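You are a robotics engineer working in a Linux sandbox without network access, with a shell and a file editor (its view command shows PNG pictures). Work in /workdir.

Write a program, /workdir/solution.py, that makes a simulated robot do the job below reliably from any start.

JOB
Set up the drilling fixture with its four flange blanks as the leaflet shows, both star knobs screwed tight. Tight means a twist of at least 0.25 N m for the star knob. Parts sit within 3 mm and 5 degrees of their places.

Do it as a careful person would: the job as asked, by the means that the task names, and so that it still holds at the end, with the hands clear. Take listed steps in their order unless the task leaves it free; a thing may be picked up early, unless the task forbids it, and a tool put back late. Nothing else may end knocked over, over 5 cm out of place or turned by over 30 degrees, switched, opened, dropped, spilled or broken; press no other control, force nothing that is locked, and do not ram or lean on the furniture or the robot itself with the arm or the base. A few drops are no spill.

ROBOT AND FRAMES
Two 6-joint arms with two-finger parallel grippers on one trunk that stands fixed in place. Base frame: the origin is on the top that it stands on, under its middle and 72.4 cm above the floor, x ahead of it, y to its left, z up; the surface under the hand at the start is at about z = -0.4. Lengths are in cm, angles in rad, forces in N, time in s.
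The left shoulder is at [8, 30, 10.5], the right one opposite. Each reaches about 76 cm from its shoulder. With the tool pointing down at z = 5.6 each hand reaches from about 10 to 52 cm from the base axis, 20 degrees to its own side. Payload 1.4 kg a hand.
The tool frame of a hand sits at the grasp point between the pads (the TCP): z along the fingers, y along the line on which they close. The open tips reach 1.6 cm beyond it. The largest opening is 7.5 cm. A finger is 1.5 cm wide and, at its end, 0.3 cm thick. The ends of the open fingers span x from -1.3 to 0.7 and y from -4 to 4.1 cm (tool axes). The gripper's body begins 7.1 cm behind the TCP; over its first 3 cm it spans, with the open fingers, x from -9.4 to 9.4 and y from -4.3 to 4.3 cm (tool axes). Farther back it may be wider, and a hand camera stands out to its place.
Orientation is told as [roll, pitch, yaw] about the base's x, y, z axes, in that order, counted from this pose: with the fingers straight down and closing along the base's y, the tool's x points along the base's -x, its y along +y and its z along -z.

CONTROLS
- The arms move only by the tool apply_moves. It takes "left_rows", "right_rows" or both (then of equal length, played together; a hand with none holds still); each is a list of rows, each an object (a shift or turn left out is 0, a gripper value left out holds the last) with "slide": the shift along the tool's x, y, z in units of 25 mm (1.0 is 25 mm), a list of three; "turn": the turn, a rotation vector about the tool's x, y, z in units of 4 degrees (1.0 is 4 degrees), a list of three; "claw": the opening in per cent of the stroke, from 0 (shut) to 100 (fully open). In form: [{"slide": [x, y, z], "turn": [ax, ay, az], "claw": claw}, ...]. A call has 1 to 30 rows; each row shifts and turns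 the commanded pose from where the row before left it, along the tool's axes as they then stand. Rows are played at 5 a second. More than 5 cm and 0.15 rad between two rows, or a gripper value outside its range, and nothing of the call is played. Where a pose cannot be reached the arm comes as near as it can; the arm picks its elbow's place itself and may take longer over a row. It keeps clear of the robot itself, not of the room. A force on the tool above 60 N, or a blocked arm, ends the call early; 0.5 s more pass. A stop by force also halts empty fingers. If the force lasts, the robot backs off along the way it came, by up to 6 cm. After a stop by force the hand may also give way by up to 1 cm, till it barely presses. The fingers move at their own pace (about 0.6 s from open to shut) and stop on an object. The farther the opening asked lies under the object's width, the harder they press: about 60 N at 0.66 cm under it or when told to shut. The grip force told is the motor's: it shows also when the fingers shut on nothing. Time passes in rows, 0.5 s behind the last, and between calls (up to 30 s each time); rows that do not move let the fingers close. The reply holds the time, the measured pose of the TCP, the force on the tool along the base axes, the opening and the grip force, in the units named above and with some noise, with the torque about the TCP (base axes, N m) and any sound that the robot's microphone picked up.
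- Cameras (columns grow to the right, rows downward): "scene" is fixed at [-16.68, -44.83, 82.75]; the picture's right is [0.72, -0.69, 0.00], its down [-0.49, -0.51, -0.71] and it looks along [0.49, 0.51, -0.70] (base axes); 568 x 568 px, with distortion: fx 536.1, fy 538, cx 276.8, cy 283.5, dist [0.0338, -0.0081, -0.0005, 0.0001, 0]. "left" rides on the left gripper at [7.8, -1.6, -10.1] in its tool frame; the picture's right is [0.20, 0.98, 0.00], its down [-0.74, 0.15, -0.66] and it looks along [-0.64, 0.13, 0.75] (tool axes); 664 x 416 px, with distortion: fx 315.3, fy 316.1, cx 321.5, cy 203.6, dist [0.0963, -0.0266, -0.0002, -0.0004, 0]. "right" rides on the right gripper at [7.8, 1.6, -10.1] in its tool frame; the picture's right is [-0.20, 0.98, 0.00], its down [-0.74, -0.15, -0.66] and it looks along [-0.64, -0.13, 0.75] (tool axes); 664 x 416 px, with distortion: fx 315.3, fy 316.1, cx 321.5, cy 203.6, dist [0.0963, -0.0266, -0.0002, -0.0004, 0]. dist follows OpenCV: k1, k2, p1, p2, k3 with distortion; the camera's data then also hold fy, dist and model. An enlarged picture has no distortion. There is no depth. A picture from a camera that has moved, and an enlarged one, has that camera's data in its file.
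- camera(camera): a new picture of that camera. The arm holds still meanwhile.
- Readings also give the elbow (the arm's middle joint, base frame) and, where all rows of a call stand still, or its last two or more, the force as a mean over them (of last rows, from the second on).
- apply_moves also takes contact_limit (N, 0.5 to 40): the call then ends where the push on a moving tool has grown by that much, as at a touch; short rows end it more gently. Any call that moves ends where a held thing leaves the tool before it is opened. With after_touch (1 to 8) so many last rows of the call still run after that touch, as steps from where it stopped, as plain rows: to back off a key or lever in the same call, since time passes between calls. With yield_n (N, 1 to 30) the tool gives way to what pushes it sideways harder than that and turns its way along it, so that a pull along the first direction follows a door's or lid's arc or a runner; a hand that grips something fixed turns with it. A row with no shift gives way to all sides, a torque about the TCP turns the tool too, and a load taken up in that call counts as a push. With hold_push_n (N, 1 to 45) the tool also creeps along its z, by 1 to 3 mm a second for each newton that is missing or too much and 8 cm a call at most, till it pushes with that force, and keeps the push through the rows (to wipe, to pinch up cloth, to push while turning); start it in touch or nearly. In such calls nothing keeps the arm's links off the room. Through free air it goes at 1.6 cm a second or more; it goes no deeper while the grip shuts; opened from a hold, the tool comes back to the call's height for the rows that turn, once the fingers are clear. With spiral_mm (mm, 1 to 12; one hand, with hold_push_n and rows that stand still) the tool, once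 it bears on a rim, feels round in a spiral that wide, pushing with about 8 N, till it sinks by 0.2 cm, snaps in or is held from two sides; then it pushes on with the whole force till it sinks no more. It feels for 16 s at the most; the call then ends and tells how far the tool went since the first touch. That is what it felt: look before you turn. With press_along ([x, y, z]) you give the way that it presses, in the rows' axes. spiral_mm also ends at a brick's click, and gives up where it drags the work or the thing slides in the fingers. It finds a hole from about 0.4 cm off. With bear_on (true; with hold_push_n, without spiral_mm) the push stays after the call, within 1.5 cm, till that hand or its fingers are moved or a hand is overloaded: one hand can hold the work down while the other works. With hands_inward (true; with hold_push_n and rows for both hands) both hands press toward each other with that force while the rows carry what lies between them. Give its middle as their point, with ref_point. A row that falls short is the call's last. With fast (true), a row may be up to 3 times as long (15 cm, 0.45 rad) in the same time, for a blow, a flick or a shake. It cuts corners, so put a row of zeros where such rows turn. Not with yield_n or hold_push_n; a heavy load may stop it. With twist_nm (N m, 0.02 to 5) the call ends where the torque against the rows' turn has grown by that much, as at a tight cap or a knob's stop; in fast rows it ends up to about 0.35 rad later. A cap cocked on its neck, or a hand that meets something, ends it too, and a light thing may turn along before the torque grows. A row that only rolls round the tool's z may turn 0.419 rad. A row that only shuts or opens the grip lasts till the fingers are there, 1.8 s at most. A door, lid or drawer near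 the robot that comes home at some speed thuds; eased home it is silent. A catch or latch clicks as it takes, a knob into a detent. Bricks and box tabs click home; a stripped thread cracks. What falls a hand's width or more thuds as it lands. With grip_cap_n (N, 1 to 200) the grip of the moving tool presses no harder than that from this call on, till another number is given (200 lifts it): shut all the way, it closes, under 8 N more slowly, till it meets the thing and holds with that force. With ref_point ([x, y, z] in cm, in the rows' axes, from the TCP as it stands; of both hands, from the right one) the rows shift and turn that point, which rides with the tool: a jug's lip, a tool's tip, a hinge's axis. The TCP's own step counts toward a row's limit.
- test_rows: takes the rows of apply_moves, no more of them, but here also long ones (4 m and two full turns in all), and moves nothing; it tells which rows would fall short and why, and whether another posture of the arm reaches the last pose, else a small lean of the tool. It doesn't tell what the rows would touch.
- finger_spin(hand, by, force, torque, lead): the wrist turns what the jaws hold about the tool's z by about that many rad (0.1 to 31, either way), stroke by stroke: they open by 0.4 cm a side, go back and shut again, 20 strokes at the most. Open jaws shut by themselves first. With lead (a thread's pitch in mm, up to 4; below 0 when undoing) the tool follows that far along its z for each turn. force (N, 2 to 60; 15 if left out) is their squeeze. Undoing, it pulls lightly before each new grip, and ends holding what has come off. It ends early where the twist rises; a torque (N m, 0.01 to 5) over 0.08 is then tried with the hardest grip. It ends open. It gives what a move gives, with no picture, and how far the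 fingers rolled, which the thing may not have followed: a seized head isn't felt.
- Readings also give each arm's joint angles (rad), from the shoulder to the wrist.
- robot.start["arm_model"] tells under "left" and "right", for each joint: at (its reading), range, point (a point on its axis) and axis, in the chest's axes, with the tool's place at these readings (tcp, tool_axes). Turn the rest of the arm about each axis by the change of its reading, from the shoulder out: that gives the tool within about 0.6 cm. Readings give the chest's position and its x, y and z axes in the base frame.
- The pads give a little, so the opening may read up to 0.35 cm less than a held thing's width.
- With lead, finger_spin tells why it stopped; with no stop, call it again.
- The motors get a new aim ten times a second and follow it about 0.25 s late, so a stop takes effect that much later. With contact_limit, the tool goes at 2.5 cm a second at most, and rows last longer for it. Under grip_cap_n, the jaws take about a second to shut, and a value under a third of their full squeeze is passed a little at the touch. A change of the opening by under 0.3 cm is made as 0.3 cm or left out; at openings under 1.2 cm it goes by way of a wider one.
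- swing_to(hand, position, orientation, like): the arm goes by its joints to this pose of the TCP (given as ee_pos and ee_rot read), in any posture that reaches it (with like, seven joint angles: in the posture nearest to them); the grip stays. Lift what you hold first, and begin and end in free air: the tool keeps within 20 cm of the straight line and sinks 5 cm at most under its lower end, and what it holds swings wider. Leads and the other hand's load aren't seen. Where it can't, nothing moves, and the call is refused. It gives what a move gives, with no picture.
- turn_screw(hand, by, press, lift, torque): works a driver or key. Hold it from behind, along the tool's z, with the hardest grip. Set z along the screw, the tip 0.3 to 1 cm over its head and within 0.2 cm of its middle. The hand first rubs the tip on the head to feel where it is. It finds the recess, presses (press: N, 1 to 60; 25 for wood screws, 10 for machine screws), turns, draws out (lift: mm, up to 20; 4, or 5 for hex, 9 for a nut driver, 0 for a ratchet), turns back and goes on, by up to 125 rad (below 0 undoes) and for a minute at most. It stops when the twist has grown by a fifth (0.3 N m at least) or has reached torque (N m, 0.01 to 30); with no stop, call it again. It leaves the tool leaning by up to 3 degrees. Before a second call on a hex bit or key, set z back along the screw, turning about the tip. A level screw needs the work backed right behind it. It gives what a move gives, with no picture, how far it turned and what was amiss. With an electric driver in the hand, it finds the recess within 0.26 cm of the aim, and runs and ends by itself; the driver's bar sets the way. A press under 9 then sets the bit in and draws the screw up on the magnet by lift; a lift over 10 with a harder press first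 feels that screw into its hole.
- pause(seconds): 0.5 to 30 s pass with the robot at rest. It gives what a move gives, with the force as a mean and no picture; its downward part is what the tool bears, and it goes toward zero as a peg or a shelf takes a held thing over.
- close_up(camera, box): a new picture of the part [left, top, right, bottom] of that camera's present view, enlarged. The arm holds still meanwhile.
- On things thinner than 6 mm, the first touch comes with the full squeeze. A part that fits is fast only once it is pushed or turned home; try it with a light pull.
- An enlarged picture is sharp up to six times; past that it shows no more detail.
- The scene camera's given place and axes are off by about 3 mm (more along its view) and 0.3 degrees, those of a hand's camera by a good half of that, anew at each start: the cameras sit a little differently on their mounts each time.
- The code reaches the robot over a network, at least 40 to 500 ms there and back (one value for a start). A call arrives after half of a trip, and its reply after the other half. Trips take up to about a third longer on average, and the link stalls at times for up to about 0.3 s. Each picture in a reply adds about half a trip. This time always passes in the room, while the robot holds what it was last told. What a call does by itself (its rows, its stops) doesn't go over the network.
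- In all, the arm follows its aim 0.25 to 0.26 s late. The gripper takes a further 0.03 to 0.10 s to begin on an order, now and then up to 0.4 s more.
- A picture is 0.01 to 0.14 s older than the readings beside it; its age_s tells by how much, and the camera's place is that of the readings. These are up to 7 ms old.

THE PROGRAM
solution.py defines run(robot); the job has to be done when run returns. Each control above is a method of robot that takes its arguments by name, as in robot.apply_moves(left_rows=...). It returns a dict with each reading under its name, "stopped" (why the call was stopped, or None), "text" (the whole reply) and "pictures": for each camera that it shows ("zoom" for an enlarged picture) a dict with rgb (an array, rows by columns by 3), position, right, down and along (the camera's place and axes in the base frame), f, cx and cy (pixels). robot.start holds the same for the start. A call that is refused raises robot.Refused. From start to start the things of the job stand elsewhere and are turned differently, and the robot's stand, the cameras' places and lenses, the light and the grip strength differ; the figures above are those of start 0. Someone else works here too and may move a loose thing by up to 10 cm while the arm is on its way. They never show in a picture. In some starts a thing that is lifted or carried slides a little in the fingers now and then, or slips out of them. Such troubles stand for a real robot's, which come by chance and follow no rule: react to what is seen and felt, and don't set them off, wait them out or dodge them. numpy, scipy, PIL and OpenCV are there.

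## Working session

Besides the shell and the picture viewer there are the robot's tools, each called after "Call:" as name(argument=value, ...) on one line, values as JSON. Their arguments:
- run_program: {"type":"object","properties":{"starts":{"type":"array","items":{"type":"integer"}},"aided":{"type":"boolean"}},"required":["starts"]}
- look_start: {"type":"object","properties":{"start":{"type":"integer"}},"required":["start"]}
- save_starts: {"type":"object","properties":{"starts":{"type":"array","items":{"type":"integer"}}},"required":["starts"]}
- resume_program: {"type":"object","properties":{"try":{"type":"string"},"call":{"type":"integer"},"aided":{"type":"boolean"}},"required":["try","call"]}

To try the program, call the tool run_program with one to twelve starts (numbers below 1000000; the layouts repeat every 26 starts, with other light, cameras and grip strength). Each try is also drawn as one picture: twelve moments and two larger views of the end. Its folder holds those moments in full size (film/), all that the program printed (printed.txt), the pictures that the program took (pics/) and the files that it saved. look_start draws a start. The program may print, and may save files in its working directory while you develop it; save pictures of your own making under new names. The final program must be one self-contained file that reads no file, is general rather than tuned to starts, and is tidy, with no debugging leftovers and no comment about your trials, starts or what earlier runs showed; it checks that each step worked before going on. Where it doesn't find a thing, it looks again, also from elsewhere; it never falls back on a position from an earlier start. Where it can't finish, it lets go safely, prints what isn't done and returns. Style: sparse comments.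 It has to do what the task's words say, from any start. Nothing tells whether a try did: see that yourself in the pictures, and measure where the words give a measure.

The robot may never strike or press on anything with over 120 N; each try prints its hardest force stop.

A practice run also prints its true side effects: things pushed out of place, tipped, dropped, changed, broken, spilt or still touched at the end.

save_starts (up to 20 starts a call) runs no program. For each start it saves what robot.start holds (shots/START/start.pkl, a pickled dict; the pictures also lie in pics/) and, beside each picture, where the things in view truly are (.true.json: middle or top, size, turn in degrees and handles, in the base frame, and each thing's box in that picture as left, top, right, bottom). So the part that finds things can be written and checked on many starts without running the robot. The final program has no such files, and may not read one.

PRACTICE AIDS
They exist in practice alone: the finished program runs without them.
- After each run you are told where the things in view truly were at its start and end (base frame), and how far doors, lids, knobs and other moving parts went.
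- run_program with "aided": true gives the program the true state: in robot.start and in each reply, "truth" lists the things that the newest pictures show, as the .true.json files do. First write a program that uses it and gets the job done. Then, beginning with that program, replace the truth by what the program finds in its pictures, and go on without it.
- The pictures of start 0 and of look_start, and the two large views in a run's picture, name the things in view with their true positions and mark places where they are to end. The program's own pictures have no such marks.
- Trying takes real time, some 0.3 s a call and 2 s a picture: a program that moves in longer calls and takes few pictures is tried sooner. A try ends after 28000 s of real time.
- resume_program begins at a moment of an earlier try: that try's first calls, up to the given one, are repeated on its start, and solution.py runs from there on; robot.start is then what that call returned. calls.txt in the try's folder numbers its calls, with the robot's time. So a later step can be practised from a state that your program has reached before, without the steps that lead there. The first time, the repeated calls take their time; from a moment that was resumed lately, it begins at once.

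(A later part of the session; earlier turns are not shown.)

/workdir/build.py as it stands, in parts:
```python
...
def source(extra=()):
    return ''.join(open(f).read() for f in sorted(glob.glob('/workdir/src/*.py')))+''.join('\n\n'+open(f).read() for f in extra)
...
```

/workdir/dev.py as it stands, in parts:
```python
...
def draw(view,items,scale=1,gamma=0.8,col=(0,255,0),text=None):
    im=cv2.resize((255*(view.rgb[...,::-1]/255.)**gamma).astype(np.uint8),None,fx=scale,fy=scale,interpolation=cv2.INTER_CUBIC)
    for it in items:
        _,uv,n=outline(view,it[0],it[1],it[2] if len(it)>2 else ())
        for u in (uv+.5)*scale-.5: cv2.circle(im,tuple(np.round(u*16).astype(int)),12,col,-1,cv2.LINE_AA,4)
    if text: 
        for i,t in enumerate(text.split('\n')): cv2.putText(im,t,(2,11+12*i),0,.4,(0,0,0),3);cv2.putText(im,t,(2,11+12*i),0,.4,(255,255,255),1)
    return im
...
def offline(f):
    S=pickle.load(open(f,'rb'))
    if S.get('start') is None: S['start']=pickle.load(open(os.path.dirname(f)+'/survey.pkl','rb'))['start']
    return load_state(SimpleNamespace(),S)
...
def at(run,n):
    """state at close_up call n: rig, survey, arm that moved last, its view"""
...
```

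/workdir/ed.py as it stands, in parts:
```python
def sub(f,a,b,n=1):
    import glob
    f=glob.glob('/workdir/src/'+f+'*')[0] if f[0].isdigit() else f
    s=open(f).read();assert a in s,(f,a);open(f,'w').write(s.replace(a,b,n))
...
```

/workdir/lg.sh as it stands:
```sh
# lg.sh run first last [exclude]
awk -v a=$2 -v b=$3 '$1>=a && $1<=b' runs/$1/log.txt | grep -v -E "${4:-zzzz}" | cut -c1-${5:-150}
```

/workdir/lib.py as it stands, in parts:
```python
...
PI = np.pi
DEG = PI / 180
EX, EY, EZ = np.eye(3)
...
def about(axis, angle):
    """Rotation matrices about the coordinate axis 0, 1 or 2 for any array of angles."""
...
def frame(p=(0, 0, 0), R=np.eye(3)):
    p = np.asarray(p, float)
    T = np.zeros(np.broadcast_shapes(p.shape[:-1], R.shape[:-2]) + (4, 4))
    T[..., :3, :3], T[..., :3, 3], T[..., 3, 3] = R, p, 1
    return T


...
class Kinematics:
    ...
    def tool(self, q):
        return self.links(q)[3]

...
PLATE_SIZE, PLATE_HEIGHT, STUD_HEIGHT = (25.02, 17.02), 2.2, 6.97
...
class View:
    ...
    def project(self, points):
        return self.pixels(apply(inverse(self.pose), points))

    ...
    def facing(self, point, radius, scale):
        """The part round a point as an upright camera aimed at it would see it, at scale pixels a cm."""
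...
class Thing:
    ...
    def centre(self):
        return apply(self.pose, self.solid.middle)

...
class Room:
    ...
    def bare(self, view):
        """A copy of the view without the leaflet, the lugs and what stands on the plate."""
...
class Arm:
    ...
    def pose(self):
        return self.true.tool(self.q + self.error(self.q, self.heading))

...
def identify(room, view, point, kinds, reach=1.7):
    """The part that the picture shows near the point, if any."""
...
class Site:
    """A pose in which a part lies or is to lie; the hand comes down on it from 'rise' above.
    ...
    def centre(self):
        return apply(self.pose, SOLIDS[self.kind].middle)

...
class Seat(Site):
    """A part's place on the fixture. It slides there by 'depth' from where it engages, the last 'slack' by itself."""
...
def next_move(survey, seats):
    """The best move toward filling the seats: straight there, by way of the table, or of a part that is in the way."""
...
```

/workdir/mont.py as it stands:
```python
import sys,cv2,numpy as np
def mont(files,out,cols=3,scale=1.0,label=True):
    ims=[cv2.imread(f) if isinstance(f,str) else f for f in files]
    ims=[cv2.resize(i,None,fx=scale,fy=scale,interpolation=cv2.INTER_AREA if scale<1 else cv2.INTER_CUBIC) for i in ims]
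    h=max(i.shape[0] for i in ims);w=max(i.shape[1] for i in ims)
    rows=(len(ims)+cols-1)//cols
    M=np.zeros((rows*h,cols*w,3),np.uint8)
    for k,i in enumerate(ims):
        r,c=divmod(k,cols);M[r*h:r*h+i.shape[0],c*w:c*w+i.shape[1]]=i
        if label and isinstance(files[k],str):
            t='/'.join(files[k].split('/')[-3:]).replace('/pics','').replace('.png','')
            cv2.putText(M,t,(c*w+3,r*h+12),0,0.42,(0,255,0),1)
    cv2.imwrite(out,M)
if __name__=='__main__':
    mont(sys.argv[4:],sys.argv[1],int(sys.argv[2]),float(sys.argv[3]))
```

View /tmp/a.png

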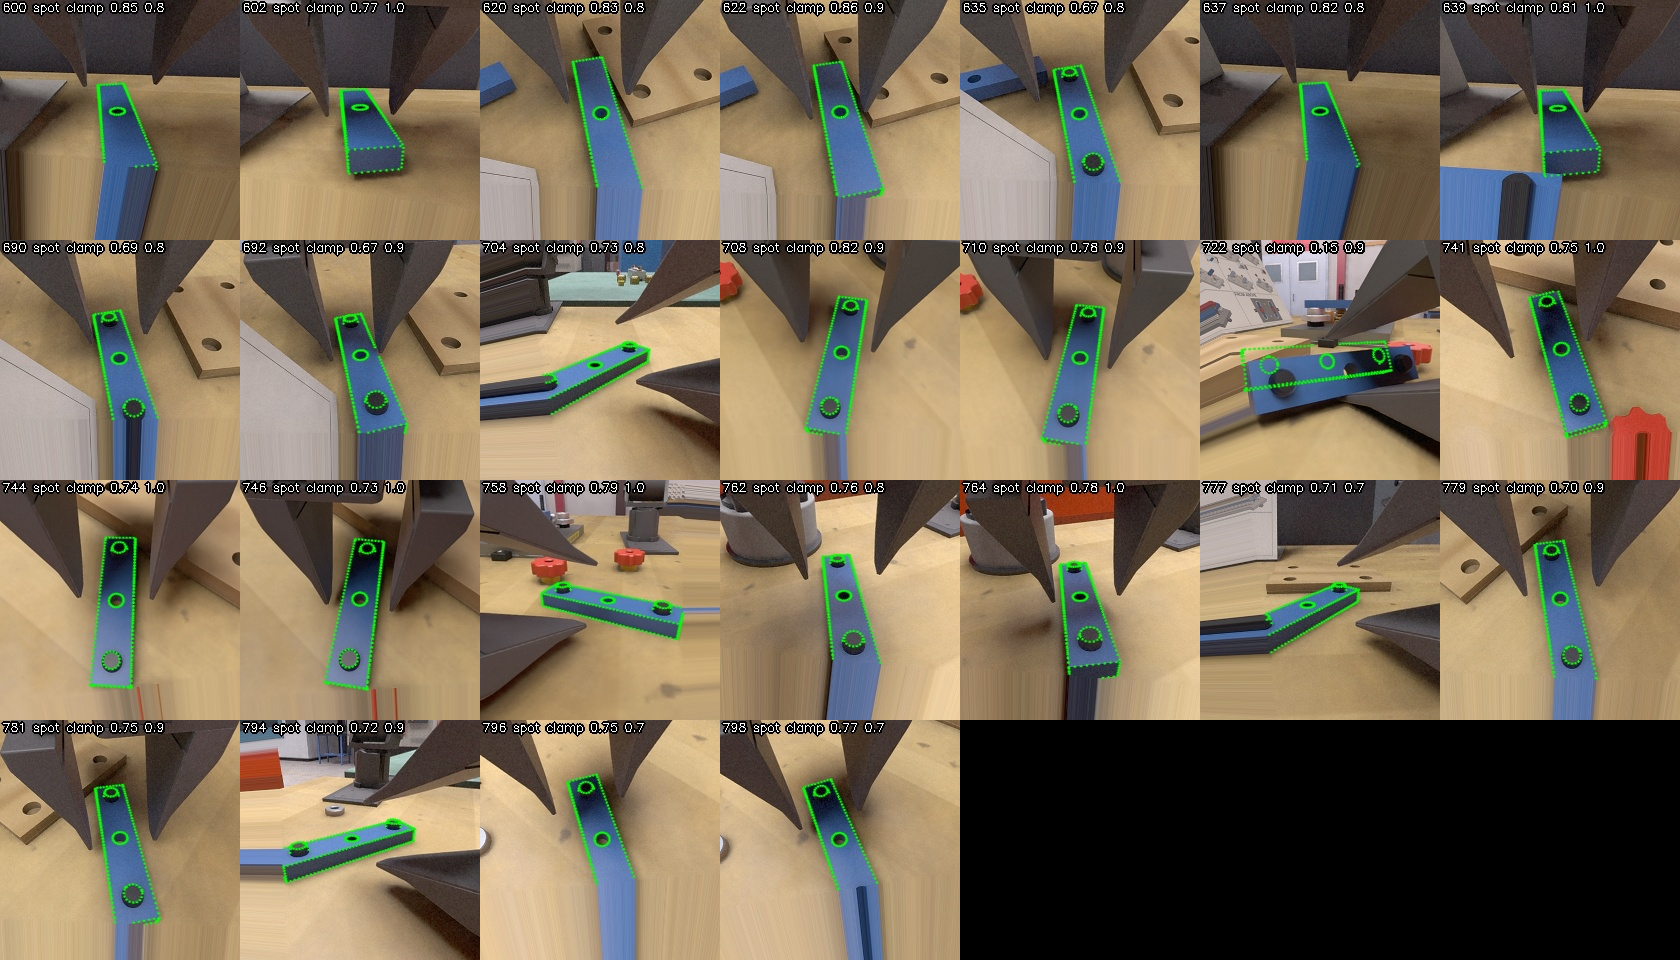

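```bash
cd /workdir && cat src/80_plan.py; cat src/90_job.py
```

```text
# ---------------------------------------------------------------- planning

# Width between the fingers, lowest height on the part that they may reach, greatest lean, price, roll.
GRIPS = {'pin': [(3.1, 1.55, 180, 0, 0), (1.54, 2.5, 30, 8, 0)],
         'ball': [(2.2, 1.6, 180, 0, 0), (1.77, 3.55, 90, 4, 0), (1.19, 0.05, 180, 8, 0)],
         'puck': [(2.6, 2.2, 180, 0, 0)], 'spring': [(1.8, 1.5, 110, 0, 0)],
         'flange': [(3.2, 1.15, 45, 0, 0), (5.2, 0.15, 180, 4, 0)],
         'clamp': [(2.6, 0.7, 45, 0, 0), (2.6, 1.25, 30, 4, 0), (1.3, 1.2, 30, 4, 90), (1.3, 1.2, 30, 4, -90),
                   (2.6, 0.9, 30, 4, 180)],
         'washer': [(2.5, 0.1, 110, 0, 0)], 'knob': [(3.85, 1.05, 180, 0, 0)]}
LAYING_TILTS = {'pin': (0, 51, 128), 'ball': (0, 96), 'puck': (0, 90), 'spring': (0, 90), 'flange': (0, 55, 132),
                'clamp': (0, 50, 112), 'washer': (0, 50), 'knob': (0, 48, 90)}
TIP_CORNERS = np.array([(0.57, 0, 1.6), (-0.57, 0, 1.6)])
NEVER, RELAY_PRICE = 1e4, 10


def spun(pose, count):
    return pose @ frame(R=about(2, 2 * PI * np.arange(count) / count))


def upright(pose):
    return frame(pose[:3, 3], turn_onto(pose[:3, 2], EZ) @ pose[:3, :3])


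@functools.lru_cache(None)
def holds(kind, awkward=False):
    """The ways to hold a part: its poses in the tool's frame, the widths to be spanned and the prices.

    Awkward holds, canted or off the middle, serve where a part is too near or too far for the others.
    """
    found = []
    cants = np.arange(-0.5, 0.51, 0.125) if awkward else [0]
    offsets = (-4.5, -2.5, 0, 2.5, 4.5) if awkward and kind == 'clamp' else [0]
    for (width, floor, most, price, roll), lean, cant, offset in itertools.product(
            GRIPS[kind], np.arange(-172.5, 181, 7.5), cants, offsets):
        if abs(lean) <= most + 8 * awkward:
            R = about(1, PI + lean * DEG)
            pad = np.array([0.2 * np.sin(lean * DEG) - 0.15, 0, 1.15])
            pivot = pad + (0.55 - max(0.4, ((pad - TIP_CORNERS) @ R[:, 2]).max())) * R[:, 2]
            rolled = frame(1.25 * EZ, about(0, roll * DEG)) @ frame(-1.25 * EZ)
            pose = frame(pivot, R @ about(0, cant)) @ frame([offset, 0, -floor - 0.55]) @ rolled
            extra = min(abs(lean - 4) / 28, 1.8) ** 2 + 25 * abs(cant) ** 0.7 + 1.5 * abs(offset)
            found.append((pose, max(width, 2.2), price + extra))
    return tuple(np.array(column) for column in zip(*found))


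class Site:
    """A pose in which a part lies or is to lie; the hand comes down on it from 'rise' above.

    The hand's margins shrink by 'leeway' at a part that has proved hard to get at.
    """
    care = 0

    def __init__(self, kind, pose, thing=None):
        self.kind, self.pose, self.thing = kind, pose, thing
        self.rise = apply(pose, SOLIDS[kind].hull)[:, 2].max() - self.centre()[2] + 2.0
        self.leeway = np.clip(0.3 * (thing.setbacks - 1), 0, 1.2) if thing else 0

    def centre(self):
        return apply(self.pose, SOLIDS[self.kind].middle)

    def poses(self):
        """The poses that are as good as this one by the part's symmetry."""
        if self.kind == 'clamp' or self.kind == 'knob' and self.thing:
            return spun(self.pose, 2 if self.kind == 'clamp' else 8)
        axis = self.pose[:3, 2]
        level = unit(np.cross(EZ, axis) + 1e-6 * np.cross(axis, EX))
        return spun(frame(self.pose[:3, 3], np.array([np.cross(level, axis), level, axis]).T), 24)


def way_out(tools):
    """The steepest direction in which open fingers can leave what lies between them."""
    return unit(EZ - tools[..., :3, 1] * tools[..., 2:3, 1])


def crowding(spheres, blocks):
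    """For each set of spheres, a price for how near it comes to the blocks."""
    low, high = spheres[..., :3].min((0, 1)), spheres[..., :3].max((0, 1))
    price = np.zeros(len(spheres))
    for block in blocks:
        centre, extent = block.pose[:3, 3], abs(block.pose[:3, :3]) @ block.half[[0, -2, -1]]
        if (centre + extent + 4 > low).all() and (centre - extent - 4 < high).all():
            near = (abs(spheres[..., :3] - centre) < extent + spheres[..., 3:] + 1.2).all(-1)
            gaps = np.full(near.shape, 1.2)
            gaps[near] = block.distance(spheres[near][:, :3]) - spheres[near][:, 3]
            gap = np.minimum(gaps.min(1), 1.2)
            price += 1.5 * (1.2 - gap) ** 2 + 150 * np.maximum(-gap, 0) + NEVER * (gap < -0.4)
    return price


def wary_hand(opening):
    """The hand with a margin that grows away from the fingertips."""
    spheres = hand_beads(opening)
    spheres[:, 3] += 0.045 * norm(spheres[:, [0, 2]] - [0, 1.6], axis=1)
    return spheres


def price_approach(arm, tools, widths, rise, blocks, leeway=0):
    """For each tool pose, the price of coming straight down onto it."""
    path = shifted(tools[:, None], np.array([0, 0.3, 0.6, 1])[:, None] * rise * way_out(tools)[:, None])
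    joints, room = arm.solve(path)
    room = (room + [0, 0.005, 0.01, 0.02]).min(1)
    price = (np.maximum(0.25 - room, 0) / 0.11) ** 2 + 600 * np.maximum(0.06 - room, 0) + NEVER * (room < 0.015)
    price += 0.15 * (joints[:, 0, 4:] ** 2).sum(1)
    sight = beads(*np.outer([0.25, 0.8], arm.calibration.mount[:3, 3] - EZ) + EZ, 0.7, 6)
    for width in set(widths):
        some = np.flatnonzero((price < NEVER) & (widths == width))
        if len(some):
            hand = wary_hand(width + 1.0) - [0, 0, 0, leeway]
            price[some] += crowding(placed(path[some], hand).reshape(len(some), -1, 4), blocks)
            some = some[price[some] < NEVER]
        if len(some):
            price[some] += np.minimum(crowding(placed(path[some], sight).reshape(len(some), -1, 4), blocks), 2.5)
            gap = arm.body_clearance(joints[some][:, [0, 2, 3]], hand_beads(width + 1.0), blocks).min(1)
            price[some] += 3 * np.maximum(2.3 - gap, 0) ** 3 + NEVER * (gap < 0.1 - leeway)
    for failed in arm.failures:
        price += 10 * np.exp(-(norm(tools[:, :3, 3] - failed[:3, 3], axis=1) / 3) ** 2 -
                             norm(tools[:, :3, :3] - failed[:3, :3], axis=(1, 2)) ** 2 / 0.4)
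    return price


def price_site(arm, site, hold_poses, widths):
    """For each way to hold the part, the least price of the site and the tool pose that has it."""
    tools = site.poses()[None] @ inverse(hold_poses)[:, None]
    prices = np.full(tools.shape[:2], NEVER)
    sensible = (tools[..., 2, 2] < -0.33) & ((abs(tools[..., 2, 1]) < 0.73) | (site.kind == 'clamp'))
    blocks = arm.room.blocks(without=[site.thing])
    prices[sensible] = price_approach(arm, tools[sensible], np.broadcast_to(widths[:, None], prices.shape)[sensible],
                                      site.rise, blocks, site.leeway) + 20 * tools[sensible][:, 2, 1] ** 2
    prices += site.care * np.maximum(tools[..., 2, 2] + 0.8, 0)
    return prices.min(1), tools[np.arange(len(tools)), prices.argmin(1)]


def cheapest(*moves):
    return min(moves, key=lambda move: move.price)


class Planner:
    """Finds the cheapest ways to carry parts between sites in the room as it is now."""

    def __init__(self, rig, awkward=False):
        self.rig, self.room, self.awkward = rig, rig.room, awkward
        self.priced = functools.lru_cache(None)(lambda arm, site: price_site(arm, site, *holds(site.kind, awkward)[:2]))

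    def carry(self, source, target):
        poses, widths, prices = holds(source.kind, self.awkward)
        best = SimpleNamespace(price=NEVER)
        for arm in self.rig.arms:
            taking, tools = self.priced(arm, source)
            some = np.argsort(prices + taking)[:min(50, (taking < 100).sum())]
            if len(some):
                total = (prices + taking)[some] + price_site(arm, target, poses[some], widths[some])[0]
                k = some[total.argmin()]
                if total.min() < best.price:
                    best = SimpleNamespace(price=total.min(), arm=arm, source=source, target=target,
                                           hold=poses[k], width=widths[k], tool=tools[k], awkward=self.awkward)
        return best

    def free_sites(self, kind, tilts, count):
        """Poses on the bare table between the arms' bases and the furniture."""
        room, rng, solid = self.room, self.rig.random, SOLIDS[kind]
        corners = np.array([arm.true.base for arm in self.rig.arms] + [*apply(room.plate, [(-32, 4, 0), (32, 4, 0)])])
        spots = rng.dirichlet([0.8] * 4, 20 * count) @ corners * [1, 1, 0] + (room.level + 0.5) * EZ
        gaps = clearance(np.c_[spots, np.full(len(spots), solid.reach)][:, None], room.blocks()[1:], 5.0)
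        reach = cdist(spots[:, :2], corners[:2, :2])
        merits = gaps + rng.uniform(0, 3, len(gaps)) - 0.4 * np.maximum(18 - reach.min(1), 0)
        merits -= (np.arange(len(gaps)) % 3 > 0) * 0.3 * np.maximum(reach.max(1) - 46, 0)
        sites = []
        for place, tilt in zip(spots[np.argsort(-merits)[:count]], itertools.cycle(tilts)):
            R = about(2, rng.uniform(0, 2 * PI)) @ about(0, tilt * DEG)
            height = 1.0 * (kind == 'clamp' and tilt > 90) - (solid.hull @ R[2]).min()
            sites.append(Site(kind, frame(place - R @ solid.middle * [1, 1, 0] + height * EZ, R)))
        return sites

    def relay(self, source, seats, then):
        """The move to a place on the table from which the part is easier to fit."""
        tilt = angle_between(source.pose[:3, 2], EZ) / DEG
        tilts = [t for t in LAYING_TILTS[source.kind] if tilt - 105 < t < tilt + 20 or t == 51]
        best = SimpleNamespace(price=NEVER)
        for site in self.free_sites(source.kind, tilts, 24 * len(tilts)):
            move = self.carry(source, site)
            if move.price < best.price - 2:
                onward = min(then.carry(seat, site).price for seat in seats)
                hope = 60 - 20 * site.pose[2, 2] + 0.2 * norm(site.centre() - seats[0].centre())
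                move.price += min(onward, hope) + 4 * (site.kind == 'pin' and site.pose[2, 2] > 0.9)
                best = cheapest(best, move)
        best.price += RELAY_PRICE
        return best


# ---------------------------------------------------------------- the job

# The leaflet's steps: part, places, height above the plate, and the seat's depth and slack.
STEPS = [('pin', PIN_HOLES, -1.4, 1.4, 0), ('ball', [BALL_HOLE], -1.4, 1.4, 0), ('puck', [PUCK_HOLE], -1.4, 1.4, 0),
         ('spring', STUDS, 0, STUD_HEIGHT, 0.45), ('flange', PIN_HOLES, 1.0, 1.3, 0.05),
         ('clamp', STUDS, 2.6, STUD_HEIGHT - 3.2, 0.05), ('washer', STUDS, 4.5, STUD_HEIGHT - 4.5, 0.35),
         ('knob', STUDS, THREAD_START, STUD_HEIGHT - THREAD_START, 0.1)]


def next_move(survey, seats):
    """The best move toward filling the seats: straight there, by way of the table, or of a part that is in the way."""
    rig = survey.rig
    planner, loose = Planner(rig), [site_of(rig.room, thing) for thing in rig.room.loose]
    sources = [site for site in loose if site.kind == seats[0].kind]
    sources = [site for site in sources if rig.room.over_plate(site.centre())] or sources
    if not sources:
        raise Trouble('no %s is to be found' % seats[0].kind)
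    moves = [[planner.carry(source, seat) for seat in seats] for source in sources]
    pairs = zip(*linear_sum_assignment([[min(move.price, 40) for move in row] for row in moves]))
    best = min((moves[i][j] for i, j in pairs),
               key=lambda move: move.price + 2 * (move.price < NEVER and move.arm.parked))
    if best.price > 22:
        best = cheapest(best, *(planner.relay(source, seats, planner) for source in sources))
    if best.price > 30:
        best = cheapest(best, *(Planner(rig, awkward=True).relay(source, seats, planner) for source in sources))
    if best.price > 90:
        for site in loose:
            if 0 < min(norm(site.centre() - other.centre()) for other in sources + seats) < SOLIDS[site.kind].reach + 5:
                targets = planner.free_sites(site.kind, LAYING_TILTS[site.kind], 12)
                move = cheapest(*(planner.carry(site, target) for target in targets))
                move.price += 70
                best = cheapest(best, move)
    if best.price >= NEVER:
        for source in sources:
            source.thing.setbacks += 1
            if source.thing.weight < survey.SETTLED or source.thing.setbacks > 5:
                survey.refute(source.thing)
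        raise Trouble('no %s can be taken to its place' % seats[0].kind)
    return best


def lay_aside(survey, arm):
    sites = Planner(arm.rig).free_sites(arm.held.kind, LAYING_TILTS[arm.held.kind], 40)
    put_down(survey, arm, min(sites, key=lambda site: price_site(
        arm, site, arm.held.pose[None], np.array([arm.opening]))[0][0] - 3 * site.pose[2, 2]), check=False)


def recover(survey, arm):
    """After a mishap: looks for a part that the hand has lost, or lays down one that it still has."""
    if arm.holds_on():
        lay_aside(survey, arm)
    elif arm.held:
        kind, arm.held, pose = arm.held.kind, None, arm.pose()
        survey.doubt(pose[:3, 3], 11)
        arm.rise_to(max(arm.room.level + 7.5, pose[2, 3] + 0.5))
        arm.travel(arm.q, arm.STROKE)
        survey.note(arm.look())
        survey.complete([kind], 5)


def fill(survey, seats):
    """Fits parts to the seats of one step, and strikes those off that are done."""
    rig = survey.rig
    for _ in range(4 * len(seats) + 24):
        try:
            for arm in rig.arms:
                recover(survey, arm)
            for seat, thing in itertools.product(list(seats), rig.room.loose):
                if seat.holds(thing) and seat in seats:
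                    rig.room.fitted.append(Thing(seat.kind, seat.pose))
                    survey.forget(thing)
                    seats.remove(seat)
            if not seats:
                return
            if not any(thing.kind == seats[0].kind and thing.weight > survey.SURE for thing in rig.room.loose):
                survey.complete([seats[0].kind])
            move = next_move(survey, seats)
            move.arm.failures.append(move.tool)
            if approach(survey, move):
                pick(survey, move)
                if move.target in seats:
                    fit(survey, move.arm, move.target)
                    seats.remove(move.target)
                else:
                    put_down(survey, move.arm, move.target)
            move.arm.failures.pop()
        except Trouble as trouble:
            print('Trying again:', trouble)
    if seats:
        raise Trouble('a %s could not be fitted' % seats[0].kind)
```

```bash
cd /workdir && grep -E 'PICK|PRINT' runs/032_start66/log.txt | awk '$1>=688' | cut -c1-150 | head -60
```

```text
688 1286s PICK clamp right 47. -52.5 1. ; lean -165 w 2.6 price 112.4 -> -34.1 -15.8 0.9;
704 1316s PICK clamp left 16.3 7.3 1. ; lean 180 w 2.6 price 107.5 -> -27.5 -3.8 0.9;
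722 1353s PRINT Trying again: the clamp is not where it was
738 1404s PICK clamp right 25.3 -0.4 0.9; lean -0 w 2.6 price 2.3 -> 7. 0. 3.6;
741 1419s PICK clamp left 25.8 -0.4 1. ; lean 172 w 2.6 price 110.0 -> -30.2 -17.9 0.9;
758 1453s PICK clamp right 13.4 1.1 0.9; lean -158 w 2.6 price 105.0 -> 25.6 -1.8 0.9;
777 1497s PICK clamp right 25.3 -53.4 0.9; lean 180 w 2.6 price 109.3 -> -33.1 -19.3 0.9;
794 1529s PICK clamp right 11.4 6.6 0.9; lean 180 w 2.6 price 109.1 -> 20.8 -4.4 0.9;
809 1559s PICK clamp right 23.5 -49. 0.9; lean 180 w 2.6 price 109.4 -> -35.7 -14.6 0.9;
824 1586s PICK clamp right 17.2 9.2 1. ; lean -165 w 2.6 price 105.0 -> 23.2 -1.7 0.9;
844 1625s PICK clamp right 25.6 -51.9 0.9; lean 180 w 2.6 price 109.3 -> -34.7 -16.3 0.9;
860 1654s PICK clamp right 14.8 7.9 0.9; lean 180 w 2.6 price 103.1 -> 19.3 -4.3 0.9;
876 1686s PICK clamp right 23.6 -47.5 0.9; lean 180 w 2.6 price 109.2 -> -34. -16.3 0.9;
893 1718s PICK clamp left 14.5 7.4 0.9; lean 172 w 2.6 price 109.8 -> -28.1 -5.8 0.9;
913 1762s PICK clamp left 26.3 -1.2 0.9; lean -165 w 2.6 price 108.9 -> -29.4 -17.9 0.9;
929 1791s PICK clamp right 12.7 0.8 0.9; lean -165 w 2.6 price 109.3 -> -35.1 -7.3 0.9;
940 1817s PRINT Trying again: the clamp cannot be set down as it is held
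946 1830s PICK clamp left 13.9 9.5 1. ; lean 180 w 2.6 price 108.1 -> -24.3 -19.3 0.9;
963 1866s PICK knob right 10.7 -11. 1.1; lean -0 w 3.9 price 70.1 -> -31.4 -16.4 -0.6;
977 1900s PRINT Trying again: TEST SLIP knob
982 1903s PICK knob right 5.5 -8.3 1.1; lean -15 w 3.9 price 71.5 -> -32.1 -14.7 -0.6;
984 1913s PICK clamp right 11.3 -4.3 1. ; lean -158 w 2.6 price 110.9 -> -39. -11.6 0.9;
993 1936s PRINT Trying again: the right arm fell short (None)
1000 1948s PICK clamp right 17.2 13. 0.9; lean 7 w 2.6 price 0.7 -> 7. 0. 3.6;
1002 1953s PICK clamp left 17.4 12.9 1. ; lean 180 w 2.6 price 108.8 -> -32.9 -8. 0.9;
1019 1991s PICK clamp left 24. 3.2 1. ; lean -173 w 2.6 price 106.9 -> -15.3 -16. 0.9;
1037 2025s PRINT Trying again: the clamp is not where it was
1037 2025s PICK clamp left 13.6 -14.1 1. ; lean -173 w 2.6 price 108.5 -> -29.9 -16. 0.9;
1054 2061s PICK clamp right 14.8 1.4 0.9; lean 172 w 2.6 price 105.1 -> 20.5 -4.8 0.9;
1071 2101s PICK clamp right 23.7 -48.5 0.9; lean -173 w 2.6 price 109.2 -> -34.2 -15.6 0.9;
1086 2130s PICK clamp left 15.7 7.3 0.9; lean 180 w 2.6 price 108.1 -> -23.9 -18.9 0.9;
1102 2164s PICK clamp left 11.3 -4.4 0.9; lean 172 w 2.6 price 111.1 -> -31.3 -9.2 0.9;
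1119 2194s PICK clamp left 22.9 1.8 1. ; lean 180 w 2.6 price 109.9 -> -34.9 -17.9 0.9;
1136 2230s PRINT Stopped: a clamp could not be fitted.
1136 2230s PRINT Not done: fit 1 x clamp, fit 2 x washer, fit 2 x knob, tighten 2 x knob
1138 2237s PRINT real 3105 calls 1138 troubles 14 leant 0 blocked 0
```

```bash
cd /workdir && cat exp/state.py ed.py mk.sh && cat src/95_run.py && python - <<'E'
from ed import *
sub('80',"(2.6, 0.9, 30, 4, 180)]","(2.6, 0.9, 45, 4, 180)]")
sub('80',"'clamp': (0, 50, 112)","'clamp': (0, 50, 89)")
sub('80',"""            R = about(2, rng.uniform(0, 2 * PI)) @ about(0, tilt * DEG)
            height = 1.0 * (kind == 'clamp' and tilt > 90) - (solid.hull @ R[2]).min()
            sites.append(Site(kind, frame(place - R @ solid.middle * [1, 1, 0] + height * EZ, R)))
""","""            on_end = kind == 'clamp' and tilt > 80
            R = about(2, rng.uniform(0, 2 * PI)) @ about(1 if on_end else 0, tilt * DEG)
            sites.append(Site(kind, frame(place - R @ solid.middle * [1, 1, 0] - (solid.hull @ R[2]).min() * EZ, R)))
""")
E
./mk.sh
cat > t_a.py <<'E'
from dev import *
lean=lambda h:np.arctan2(-h[0,2],-h[2,2])/DEG
for n in (688,704,741,777,860):
    rig,s=offline(f'runs/032_start66/s{n}.pkl');seats=[Seat(rig.room.plate,'clamp',(7,0),2.6,STUD_HEIGHT-3.2,.05)]
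    for k in range(4):
        t0=time.time();m=next_move(s,seats);t=m.source.thing
        print(n,m.arm.name,m.source.centre().round(1),'lean %.0f w %.1f price %.1f'%(lean(m.hold),m.width,m.price),m.awkward,'tool %.0f'%(np.arccos(-m.tool[2,2])/DEG),'->',m.target.centre().round(1),'tilt %.0f'%(np.arccos(m.target.pose[2,2].clip(-1,1))/DEG),'%.0fs'%(time.time()-t0))
        if m.target in seats: break
        t.pose=m.target.pose
E
python t_a.py
```

```text
import pickle, time, os, traceback
KIND={'locating pin':'pin','flange blank':'flange','tooling ball':'ball','brass setting puck':'puck','lift spring':'spring','bridge clamp':'clamp','thick washer':'washer','star knob':'knob'}
def dump_state(rig,survey,full=True):
    room=rig.room;th=lambda t:{k:v for k,v in vars(t).items() if k not in('solid','seat')}
    return dict(start=dict(rig.robot.start) if full else None,level=room.level,origin=room.origin,plate=room.plate,furn=[(t.kind,t.pose,[b[0] for b in BOARDS].index(t.solid) if t.kind=='board' else None) for t in room.furniture],
      fitted=[th(t) for t in room.fitted],sightings=[th(t) for t in survey.sightings],unseen=survey.unseen,
      arms=[dict(cal={k:v for k,v in vars(a.calibration).items() if k not in('nominal','kinematics')},held=a.held and th(a.held),**{k:getattr(a,k) for k in('q','heading','command','lead','bias','rest','parked','opening','tracked','failures')}) for a in rig.arms])
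def load_state(robot,S):
    robot.start=S['start'];rig=Rig(robot);room=rig.room
    def th(d):
        t=Thing(d['kind'],d['pose']);vars(t).update(d);return t
    room.level,room.origin,room.plate,room.unknown_height=S['level'],S['origin'],S['plate'],0
    room.furniture=[Thing(k,p,BOARDS[b][0] if k=='board' else dict(plate=PLATE,stud=STUD,leaflet=LEAFLET)[k]) for k,p,b in S['furn']]
    room.fitted=[th(d) for d in S['fitted']]
    for a,d in zip(rig.arms,S['arms']):
        d=dict(dict(tracked=True),**d);vars(a.calibration).update(d.pop('cal'));upgrade(a.calibration);h=d.pop('held');a.held=h and th(h);d.pop('lead') if abs(d['lead']).max()<.1 else 0;vars(a).update(d)
    s=Survey(rig);s.sightings=[th(d) for d in S['sightings']];s.unseen=S['unseen']
    for t in s.sightings:
        if t.kind=='knob' and 'failures' not in S['arms'][0]: t.pose=t.pose@frame(R=about(2,PI/8))
    s.choose()
    return rig,s

def upgrade(c):
    if len(c.values)==33:
        n=Calibration(c.nominal,c.given_mount);n.prior[:33,:33]=c.prior;n.expected[:33]=c.expected;c.prior,c.expected,c.values=n.prior,n.expected,np.r_[c.values,0,0];c.kinematics.base=c.nominal.base+c.values[:3];c.update();c.update()
    c.kinematics.base=c.nominal.base+c.values[:3];c.kinematics.tilt=rot([*c.values[33:],0])
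def sub(f,a,b,n=1):
    import glob
    f=glob.glob('/workdir/src/'+f+'*')[0] if f[0].isdigit() else f
    s=open(f).read();assert a in s,(f,a);open(f,'w').write(s.replace(a,b,n))
def between(f,a,b,new):
    """replaces from the start of a up to (not including) b"""
    import glob
    f=glob.glob('/workdir/src/'+f+'*')[0] if f[0].isdigit() else f
    s=open(f).read();i=s.index(a);j=s.index(b,i+1) if b else len(s);open(f,'w').write(s[:i]+new+s[j:])
python build.py exp/state.py exp/dbg.py exp/cfg.py exp/full.py


def stand_clear(survey, arm):
    """Lays down what the hand still holds and takes the arm out of the way."""
    for _ in range(3):
        with contextlib.suppress(Trouble):
            if arm.holds_on():
                lay_aside(survey, arm)
            if not arm.parked:
                arm.park()


def run(robot):
    rig, survey, tight = Rig(robot), None, 0
    try:
        survey = look_round(rig)
        for kind, places, *measures in STEPS:
            fill(survey, [Seat(rig.room.plate, kind, at, *measures) for at in places])
        for knob in [thing for thing in rig.room.fitted if thing.kind == 'knob']:
            print('A star knob is tight at %.2f N m.' % Turner(rig, knob).tighten())
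            tight += 1
    except Trouble as trouble:
        left = {kind: count - sum(thing.kind == kind for thing in rig.room.fitted) for kind, count in COUNTS.items()}
        print('Stopped: %s.' % trouble)
        print('Not done:', ', '.join(['fit %d x %s' % (count, kind) for kind, count in left.items() if count] +
                                     ['tighten %d x knob' % (COUNTS['knob'] - tight)]))
    for arm in rig.arms:
        stand_clear(survey, arm)
688 right [ 47.  -52.5   1. ] lean -150 w 2.6 price 89.0 True tool 30 -> [23.5  6.6  6.4] tilt 89 1s
688 left [23.5  6.6  6.4] lean 150 w 2.6 price 19.4 False tool 61 -> [12.5  7.1  6.4] tilt 89 1s
688 right [12.5  7.1  6.4] lean 38 w 2.6 price 2.4 False tool 51 -> [ 28.3 -35.9   5.7] tilt 0 0s
704 left [16.3  7.3  1. ] lean 150 w 2.6 price 19.3 False tool 30 -> [17.4  0.2  6.4] tilt 89 0s
704 right [17.4  0.2  6.4] lean 30 w 2.6 price 2.2 False tool 59 -> [ 28.3 -35.9   5.7] tilt 0 0s
741 left [25.8 -0.4  1. ] lean -142 w 2.6 price 23.7 False tool 37 -> [14.8  8.9  6.4] tilt 89 0s
741 right [14.8  8.9  6.4] lean 30 w 2.6 price 1.4 False tool 59 -> [ 28.3 -35.9   5.7] tilt 0 0s
777 right [ 25.3 -53.4   0.9] lean -150 w 2.6 price 85.1 True tool 30 -> [23.5  6.6  6.4] tilt 89 1s
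777 left [23.5  6.6  6.4] lean 150 w 2.6 price 19.4 False tool 61 -> [12.5  7.1  6.4] tilt 89 1s
777 right [12.5  7.1  6.4] lean 38 w 2.6 price 2.5 False tool 51 -> [ 28.3 -35.9   5.7] tilt 0 0s
860 left [14.8  7.9  0.9] lean 150 w 2.6 price 20.0 True tool 30 -> [20.4  3.6  6.4] tilt 89 1s
860 right [20.4  3.6  6.4] lean 38 w 2.6 price 2.7 False tool 51 -> [ 28.3 -35.9   5.7] tilt 0 0s
```

```bash
cd /workdir && ./lg.sh 032_start74 300 520 'travel' 130 | head -70; cat src/75_survey.py
```

```text
301 712s     plate 0.94 123 corr -0.9 -0.2 -0.4;
302 712s   DONE pin 0.70 1.00 -0. -0.2 -0.3 0.1 0.1 0. ;
302 712s PICK ball right 35.3 19.9 2.9; lean 38 w 2.2 price 3.4 -> 0. -4.5 1.2;
304 719s   spot ball 0.80 1.00 moved 0.18 -0.13 -0.16; tilt 0 low -0.16
306 722s   spot ball 0.76 1.00 moved -0.18 0.08 -0.06; tilt 1 low -0.22
309 726s   settle -0. -1.6 -0.4 0.2 -0.1 -0. ;
312 730s   held 0.71 0.69 change -1. -0.1 -1.2 0.3 0.1 -0.6; vs plan -0.9 -0.1 -0.8; open 2.1
315 735s PRINT Trying again: TEST SLIP ball
318 738s   note 27. 5. 17.; ['ball']
320 738s   note -46. 102. 123.; ['ball']
321 738s   note -46. 102. 123.; ['ball']
322 738s   note -46. 102. 123.; ['ball']
323 738s   note -46. 102. 123.; ['ball']
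324 738s   note -46. 102. 123.; ['ball']
325 738s   note -46. 102. 123.; ['ball']
326 738s   note -46. 102. 123.; ['ball']
328 753s   note 19. -6. 17.; ['ball']
330 759s   note 32. -12. 28.; ['ball']
332 764s   note 26. -3. 25.; ['ball']
334 770s   note 25. -34. 21.; ['ball']
336 770s   note -46. 102. 123.; ['ball']
337 770s   note -46. 102. 123.; ['ball']
338 770s   note -46. 102. 123.; ['ball']
339 770s   note -46. 102. 123.; ['ball']
341 791s   note 17. -14. 19.; ['ball']
343 797s   note -7. -12. 21.; ['ball']
345 802s   note 18. -16. 21.; ['ball']
347 807s   note 20. -27. 24.; ['ball']
349 812s   note 16. -29. 24.; ['ball']
351 818s   note 16. -17. 22.; ['ball']
353 823s   note 23. -35. 19.; ['ball']
355 829s   note 16. -8. 23.; ['ball']
357 836s   note 32. -11. 26.; ['ball']
360 841s   note -46. 102. 123.; ['ball']
361 841s   note -46. 102. 123.; ['ball']
362 841s   note -46. 102. 123.; ['ball']
363 841s   note -46. 102. 123.; ['ball']
364 841s   note -46. 102. 123.; ['ball']
365 841s   note -46. 102. 123.; ['ball']
366 841s   note -46. 102. 123.; ['ball']
367 841s   note -46. 102. 123.; ['ball']
368 841s   note -46. 102. 123.; ['ball']
369 841s   note -46. 102. 123.; ['ball']
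371 870s   note 19. 10. 27.; ['ball']
374 880s   note 3. -33. 25.; ['ball']
376 888s   note 31. -33. 29.; ['ball']
378 894s   note 18. -22. 20.; ['ball']
380 898s   note 14. -20. 20.; ['ball']
382 904s   note 16. -26. 19.; ['ball']
384 910s   note 27. -16. 22.; ['ball']
386 914s   note 15. -31. 18.; ['ball']
388 920s   note -4. -17. 21.; ['ball']
388 920s PICK ball right 31.8 15.8 2.9; lean 30 w 2.2 price 3.9 -> 0. -4.5 1.2;
391 927s   note 33. 3. 12.; ['ball']
391 927s   spot ball 0.23 0.77 moved -0.46 -0.18 -0.07; tilt 17 low -0.06
391 927s PRINT Trying again: the ball is not where it was
393 927s   note -46. 102. 123.; ['ball']
394 927s   note -46. 102. 123.; ['ball']
395 927s   note -46. 102. 123.; ['ball']
396 927s   note -46. 102. 123.; ['ball']
397 927s   note -46. 102. 123.; ['ball']
398 927s   note -46. 102. 123.; ['ball']
400 944s   note 21. 21. 21.; ['ball']
402 950s   note 14. -18. 19.; ['ball']
404 955s   note 18. -14. 18.; ['ball']
406 960s   note 19. -8. 19.; ['ball']
408 966s   note 5. 1. 23.; ['ball']
410 972s   note 22. -12. 24.; ['ball']
412 979s   note 15. -8. 22.; ['ball']
414 984s   note 14. -13. 18.; ['ball']


# ---------------------------------------------------------------- keeping track of the parts

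COUNTS = {'pin': 4, 'ball': 1, 'puck': 1, 'spring': 2, 'flange': 4, 'clamp': 2, 'washer': 2, 'knob': 2}


def crossing(first, second):
    """Where the lines of sight of two sightings pass each other, and how closely."""
    rays = unit([first.centre() - first.eye, second.centre() - second.eye])
    A = rays.T * [1, -1]
    along = np.linalg.solve(A.T @ A + 0.02 * np.eye(2), A.T @ (second.centre() - first.centre()))
    ends = np.array([first.centre(), second.centre()]) + np.clip(along, -2.6, 2.6)[:, None] * rays
    return ends.mean(0), norm(ends[0] - ends[1])


class Survey:
    """Gathers sightings from all cameras and keeps the likeliest ones as the room's loose parts."""
    SURE, SETTLED = 0.16, 0.5

    def __init__(self, rig):
        self.rig, self.room, self.sightings, self.refuted, self.last_taken = rig, rig.room, [], [], None
        cells = np.array(list(itertools.product(np.arange(-63, 64, 3.0), np.arange(-45, 43, 3.0), [-PLATE_HEIGHT])))
        cells[(abs(cells[:, :2]) < np.divide(PLATE_SIZE, 2)).all(1), 2] = 0
        cells = cells[self.room.is_open(apply(self.room.plate, cells))]
        self.cells = apply(self.room.plate, cells)
        self.likely = np.exp(-(cells[:, 0] / 50) ** 4 - (cells[:, 1] / 33) ** 4) + 0.02
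        self.unseen = self.likely.copy()

    def wanted(self, kind):
        taken = self.room.fitted + [arm.held for arm in self.rig.arms if arm.held]
        return COUNTS[kind] - sum(thing.kind == kind for thing in taken)

    def missing(self):
        return [kind for kind in COUNTS if
                sum(thing.kind == kind and thing.weight > self.SURE for thing in self.room.loose) < self.wanted(kind)]

    def choose(self):
        self.room.loose = chosen = []
        for thing in sorted(self.sightings, key=lambda t: -t.weight):
            if sum(other.kind == thing.kind for other in chosen) < self.wanted(thing.kind) and not any(
                    block.distance(thing.centre()) < -0.1 or norm(other.centre()[:2] - thing.centre()[:2]) < 1
                    for other in chosen for block in other.blocks()):
                chosen.append(thing)

    def add(self, thing):
        refuted = sum(t.kind == thing.kind and norm(t.centre() - thing.centre()) < 2 for t in self.refuted)
        thing.quality *= 0.4 ** refuted
        thing.weight = thing.quality
        for other in self.sightings:
            middle, gap = crossing(thing, other)
            if other.kind == thing.kind and gap < 1.1:
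                apart = norm(thing.centre() - other.centre())
                both = other.weight + thing.weight * (norm(thing.eye - other.eye) > 3)
                other.weight = max(other.weight, thing.weight, min(both, 2.5 * max(other.quality, thing.quality)))
                if thing.quality > other.quality:
                    other.pose, other.quality, other.eye = thing.pose, thing.quality, thing.eye
                if apart > 1:
                    other.pose = shifted(other.pose, middle - other.centre())
                break
        else:
            self.sightings.append(thing)
        self.choose()

    def forget(self, thing):
        self.sightings = [other for other in self.sightings if other is not thing and (
            other in self.room.loose or norm(other.centre() - thing.centre()) > 3)]
        self.choose()

    def refute(self, thing):
        self.refuted.append(thing)
        self.forget(thing)
        self.doubt(thing.centre(), 10)

    def doubt(self, point, radius):
        """Marks the surroundings of a point as not yet seen."""
        self.unseen = np.maximum(self.unseen, 2 / (1 + (norm((self.cells - point)[:, :2], axis=1) / radius) ** 3))

    def visible(self, view):
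        eye = view.pose[:3, 3]
        ring = self.cells[:, None] + np.array([(1.5, 0, 0), (-1.5, 0, 0), (0, 1.5, 0), (0, -1.5, 0), (0, 0, 3)])
        shown = view.shows(view.project(ring)).all(1) & (apply(inverse(view.pose), self.cells)[:, 2] > 8)
        lines = self.cells[:, None] + np.array([1, 2.5, 4])[:, None] * unit(eye - self.cells)[:, None]
        for thing in self.room.furniture:
            if thing.kind in ('plate', 'board'):
                shown &= (thing.blocks()[0].distance(lines + 0.5 * EZ) > 0).all(1) | (
                    thing.blocks()[0].distance(self.cells + 0.5 * EZ) < 0)
        return shown * np.clip(view.f / norm(self.cells - eye, axis=1) / 7 - 0.65, 0, 0.9)

    def note(self, view):
        room, bare = self.room, self.room.bare(view)
        known = [thing for thing in room.loose if thing.weight > self.SETTLED]
        for thing in search(room, bare, notable_points(room, bare), list(filter(self.wanted, COUNTS)), known, 0.38):
            self.add(thing)
        if room.fitted and self.last_taken in self.missing():
            points = fixture_points(room, view, self.last_taken)
            for thing in search(room, unexplained(room, view), points, [self.last_taken], known, 0.45):
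                self.add(thing)
        self.unseen *= 1 - self.visible(bare)

    def from_above(self):
        """Searches enlarged scene pictures of what is not yet seen."""
        waiting = self.unseen * self.room.bare(self.rig.overlook()).shows(self.rig.scene.project(self.cells + EZ))
        while waiting.max() > 0.3 and self.missing():
            uv = self.rig.scene.project(self.cells)
            middle = np.argmax((cdist(uv, uv, 'chebyshev') < 80) @ waiting)
            view = self.rig.overlook(self.cells[middle], 100 / self.rig.scene.f * apply(
                inverse(self.rig.scene.pose), self.cells[middle])[2])
            self.note(view)
            waiting[(abs(uv - uv[middle]) < 80).all(1)] = 0
        for thing in list(self.room.loose):
            if thing.weight < self.SURE:
                self.note(self.rig.overlook(thing.centre(), 2 * thing.solid.reach))

    def from_nearby(self):
        """Takes a hand camera to where it sees most of what is not yet seen."""
        options = []
        for cell in self.rig.random.choice(len(self.cells), 6, p=self.unseen ** 2 / (self.unseen ** 2).sum()):
            for arm in self.rig.arms:
                for q in arm.viewpoints(self.cells[cell], 20, 40, 100)[:6]:
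                    gain = self.unseen @ self.visible(arm.outlook(q))
                    options.append((gain / (1 + 0.1 * abs(q - arm.q).max()), arm, q))
        for _, arm, q in sorted(options, key=lambda option: -option[0])[:5]:
            with contextlib.suppress(Trouble):
                self.rig.use(arm)
                arm.travel(q)
                return self.note(arm.look())
        return None

    def complete(self, kinds=tuple(COUNTS), views=20):
        """Looks on until all parts of these kinds are found."""
        for count in range(views):
            if set(kinds) & set(self.missing()):
                if count == 10:
                    self.unseen = np.maximum(self.unseen, self.likely)
                    for arm in self.rig.arms:
                        self.rig.use(arm)
                if count in (0, 10):
                    self.from_above()
                else:
                    self.from_nearby()
        return not set(kinds) & set(self.missing())


def find_fixture(rig):
    """Finds the plate and the leaflet, and by them the wall behind the table."""
    room = rig.room
    for choice in (0, 1, 3, -2):
        for arm in rig.arms:
            arm.rest = arm.resting_postures()[choice]
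            arm.park()
        whole = rig.overlook()
        plate = find_plate(rig, whole)
        if plate is not None:
            room.plate, room.level = plate, plate[2, 3] - PLATE_HEIGHT
            room.furniture = fixture(plate) + [find_leaflet(room, whole)]
            return
    if room.plate is None:
        raise Trouble('the fixture plate is not in sight')


def look_round(rig):
    """Finds the furniture, calibrates both arms on the plate and takes stock of the parts."""
    room = rig.room
    for arm in rig.arms:
        arm.travel(np.r_[arm.q[0], arm.FOLDED[1:]])
    # The arms stay folded until the wall is known; after that they can clear the view better.
    find_fixture(rig)
    find_fixture(rig)
    places = [apply(room.plate, (28 * side, 7, -1)) for _, side in BOARDS]
    boards = [find_board(room, rig.overlook(place, 22), *board) for place, board in zip(places, BOARDS)]
    views = []
    for arm in sorted(rig.arms, key=lambda a: -norm(a.true.base - room.plate[:3, 3])):
        views += arm.calibrate()
        for k, place in enumerate(places):
            for q in arm.viewpoints(place, 30, 45)[:2]:
                if boards[k][0] < 0.5:
                    with contextlib.suppress(Trouble):
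                        arm.travel(q)
                        boards[k] = max(boards[k], find_board(room, arm.look(), *BOARDS[k]), key=lambda pair: pair[0])
        arm.park()
    room.origin = np.mean([arm.true.base - arm.nominal.base for arm in rig.arms], axis=0)
    room.furniture += [board for score, board in boards if score > 0.25]
    survey = Survey(rig)
    survey.from_above()
    for view in views:
        if survey.missing():
            survey.note(view)
    survey.complete()
    room.unknown_height = 0
    return survey
```

```bash
cd /workdir && cat > t_a.py <<'E'
from dev import *
ims=[]
for n in (318,328,371,390,391,400,505):
    rig,s,a,v=at('032_start74',n)
    if v is None: continue
    P=np.array([32.6,15.6,1.5]);uv=v.project(P)
    near=v.facing(P,7,22);t=identify(rig.room,rig.room.bare(v),P,['ball'],2.5)
    print(n,uv.round(),t and (round(t.score,2),t.centre().round(1),round(np.arccos(t.pose[2,2])/DEG)))
    ims.append(draw(near,[(t.solid,t.pose)] if t else [],text=str(n)))
cv2.imwrite('/tmp/a.png',np.hstack(ims[:6]))
E
python t_a.py; ls runs/032_start74 | grep -v '^s[0-9]'
```

```text
318 [343. -48.] None
328 [243. 222.] None
371 [416. 308.] None
390 [298. 146.] (np.float64(0.25), array([31.2, 15.6,  3. ]), 7)
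391 [300.  90.] (np.float64(0.32), array([31.2, 15.5,  3. ]), 7)
400 [263.  30.] (np.float64(0.25), array([31.7, 14.8,  2.9]), 8)
505 [373. 253.] (np.float64(0.26), array([31.4, 16.2,  1.6]), 88)
calls.txt
end.jpg
film
film.png
fits.pkl
leaf.jpg
log.txt
moves.pkl
ov
pics
printed.txt
solution.py
state.pkl
survey.pkl
```

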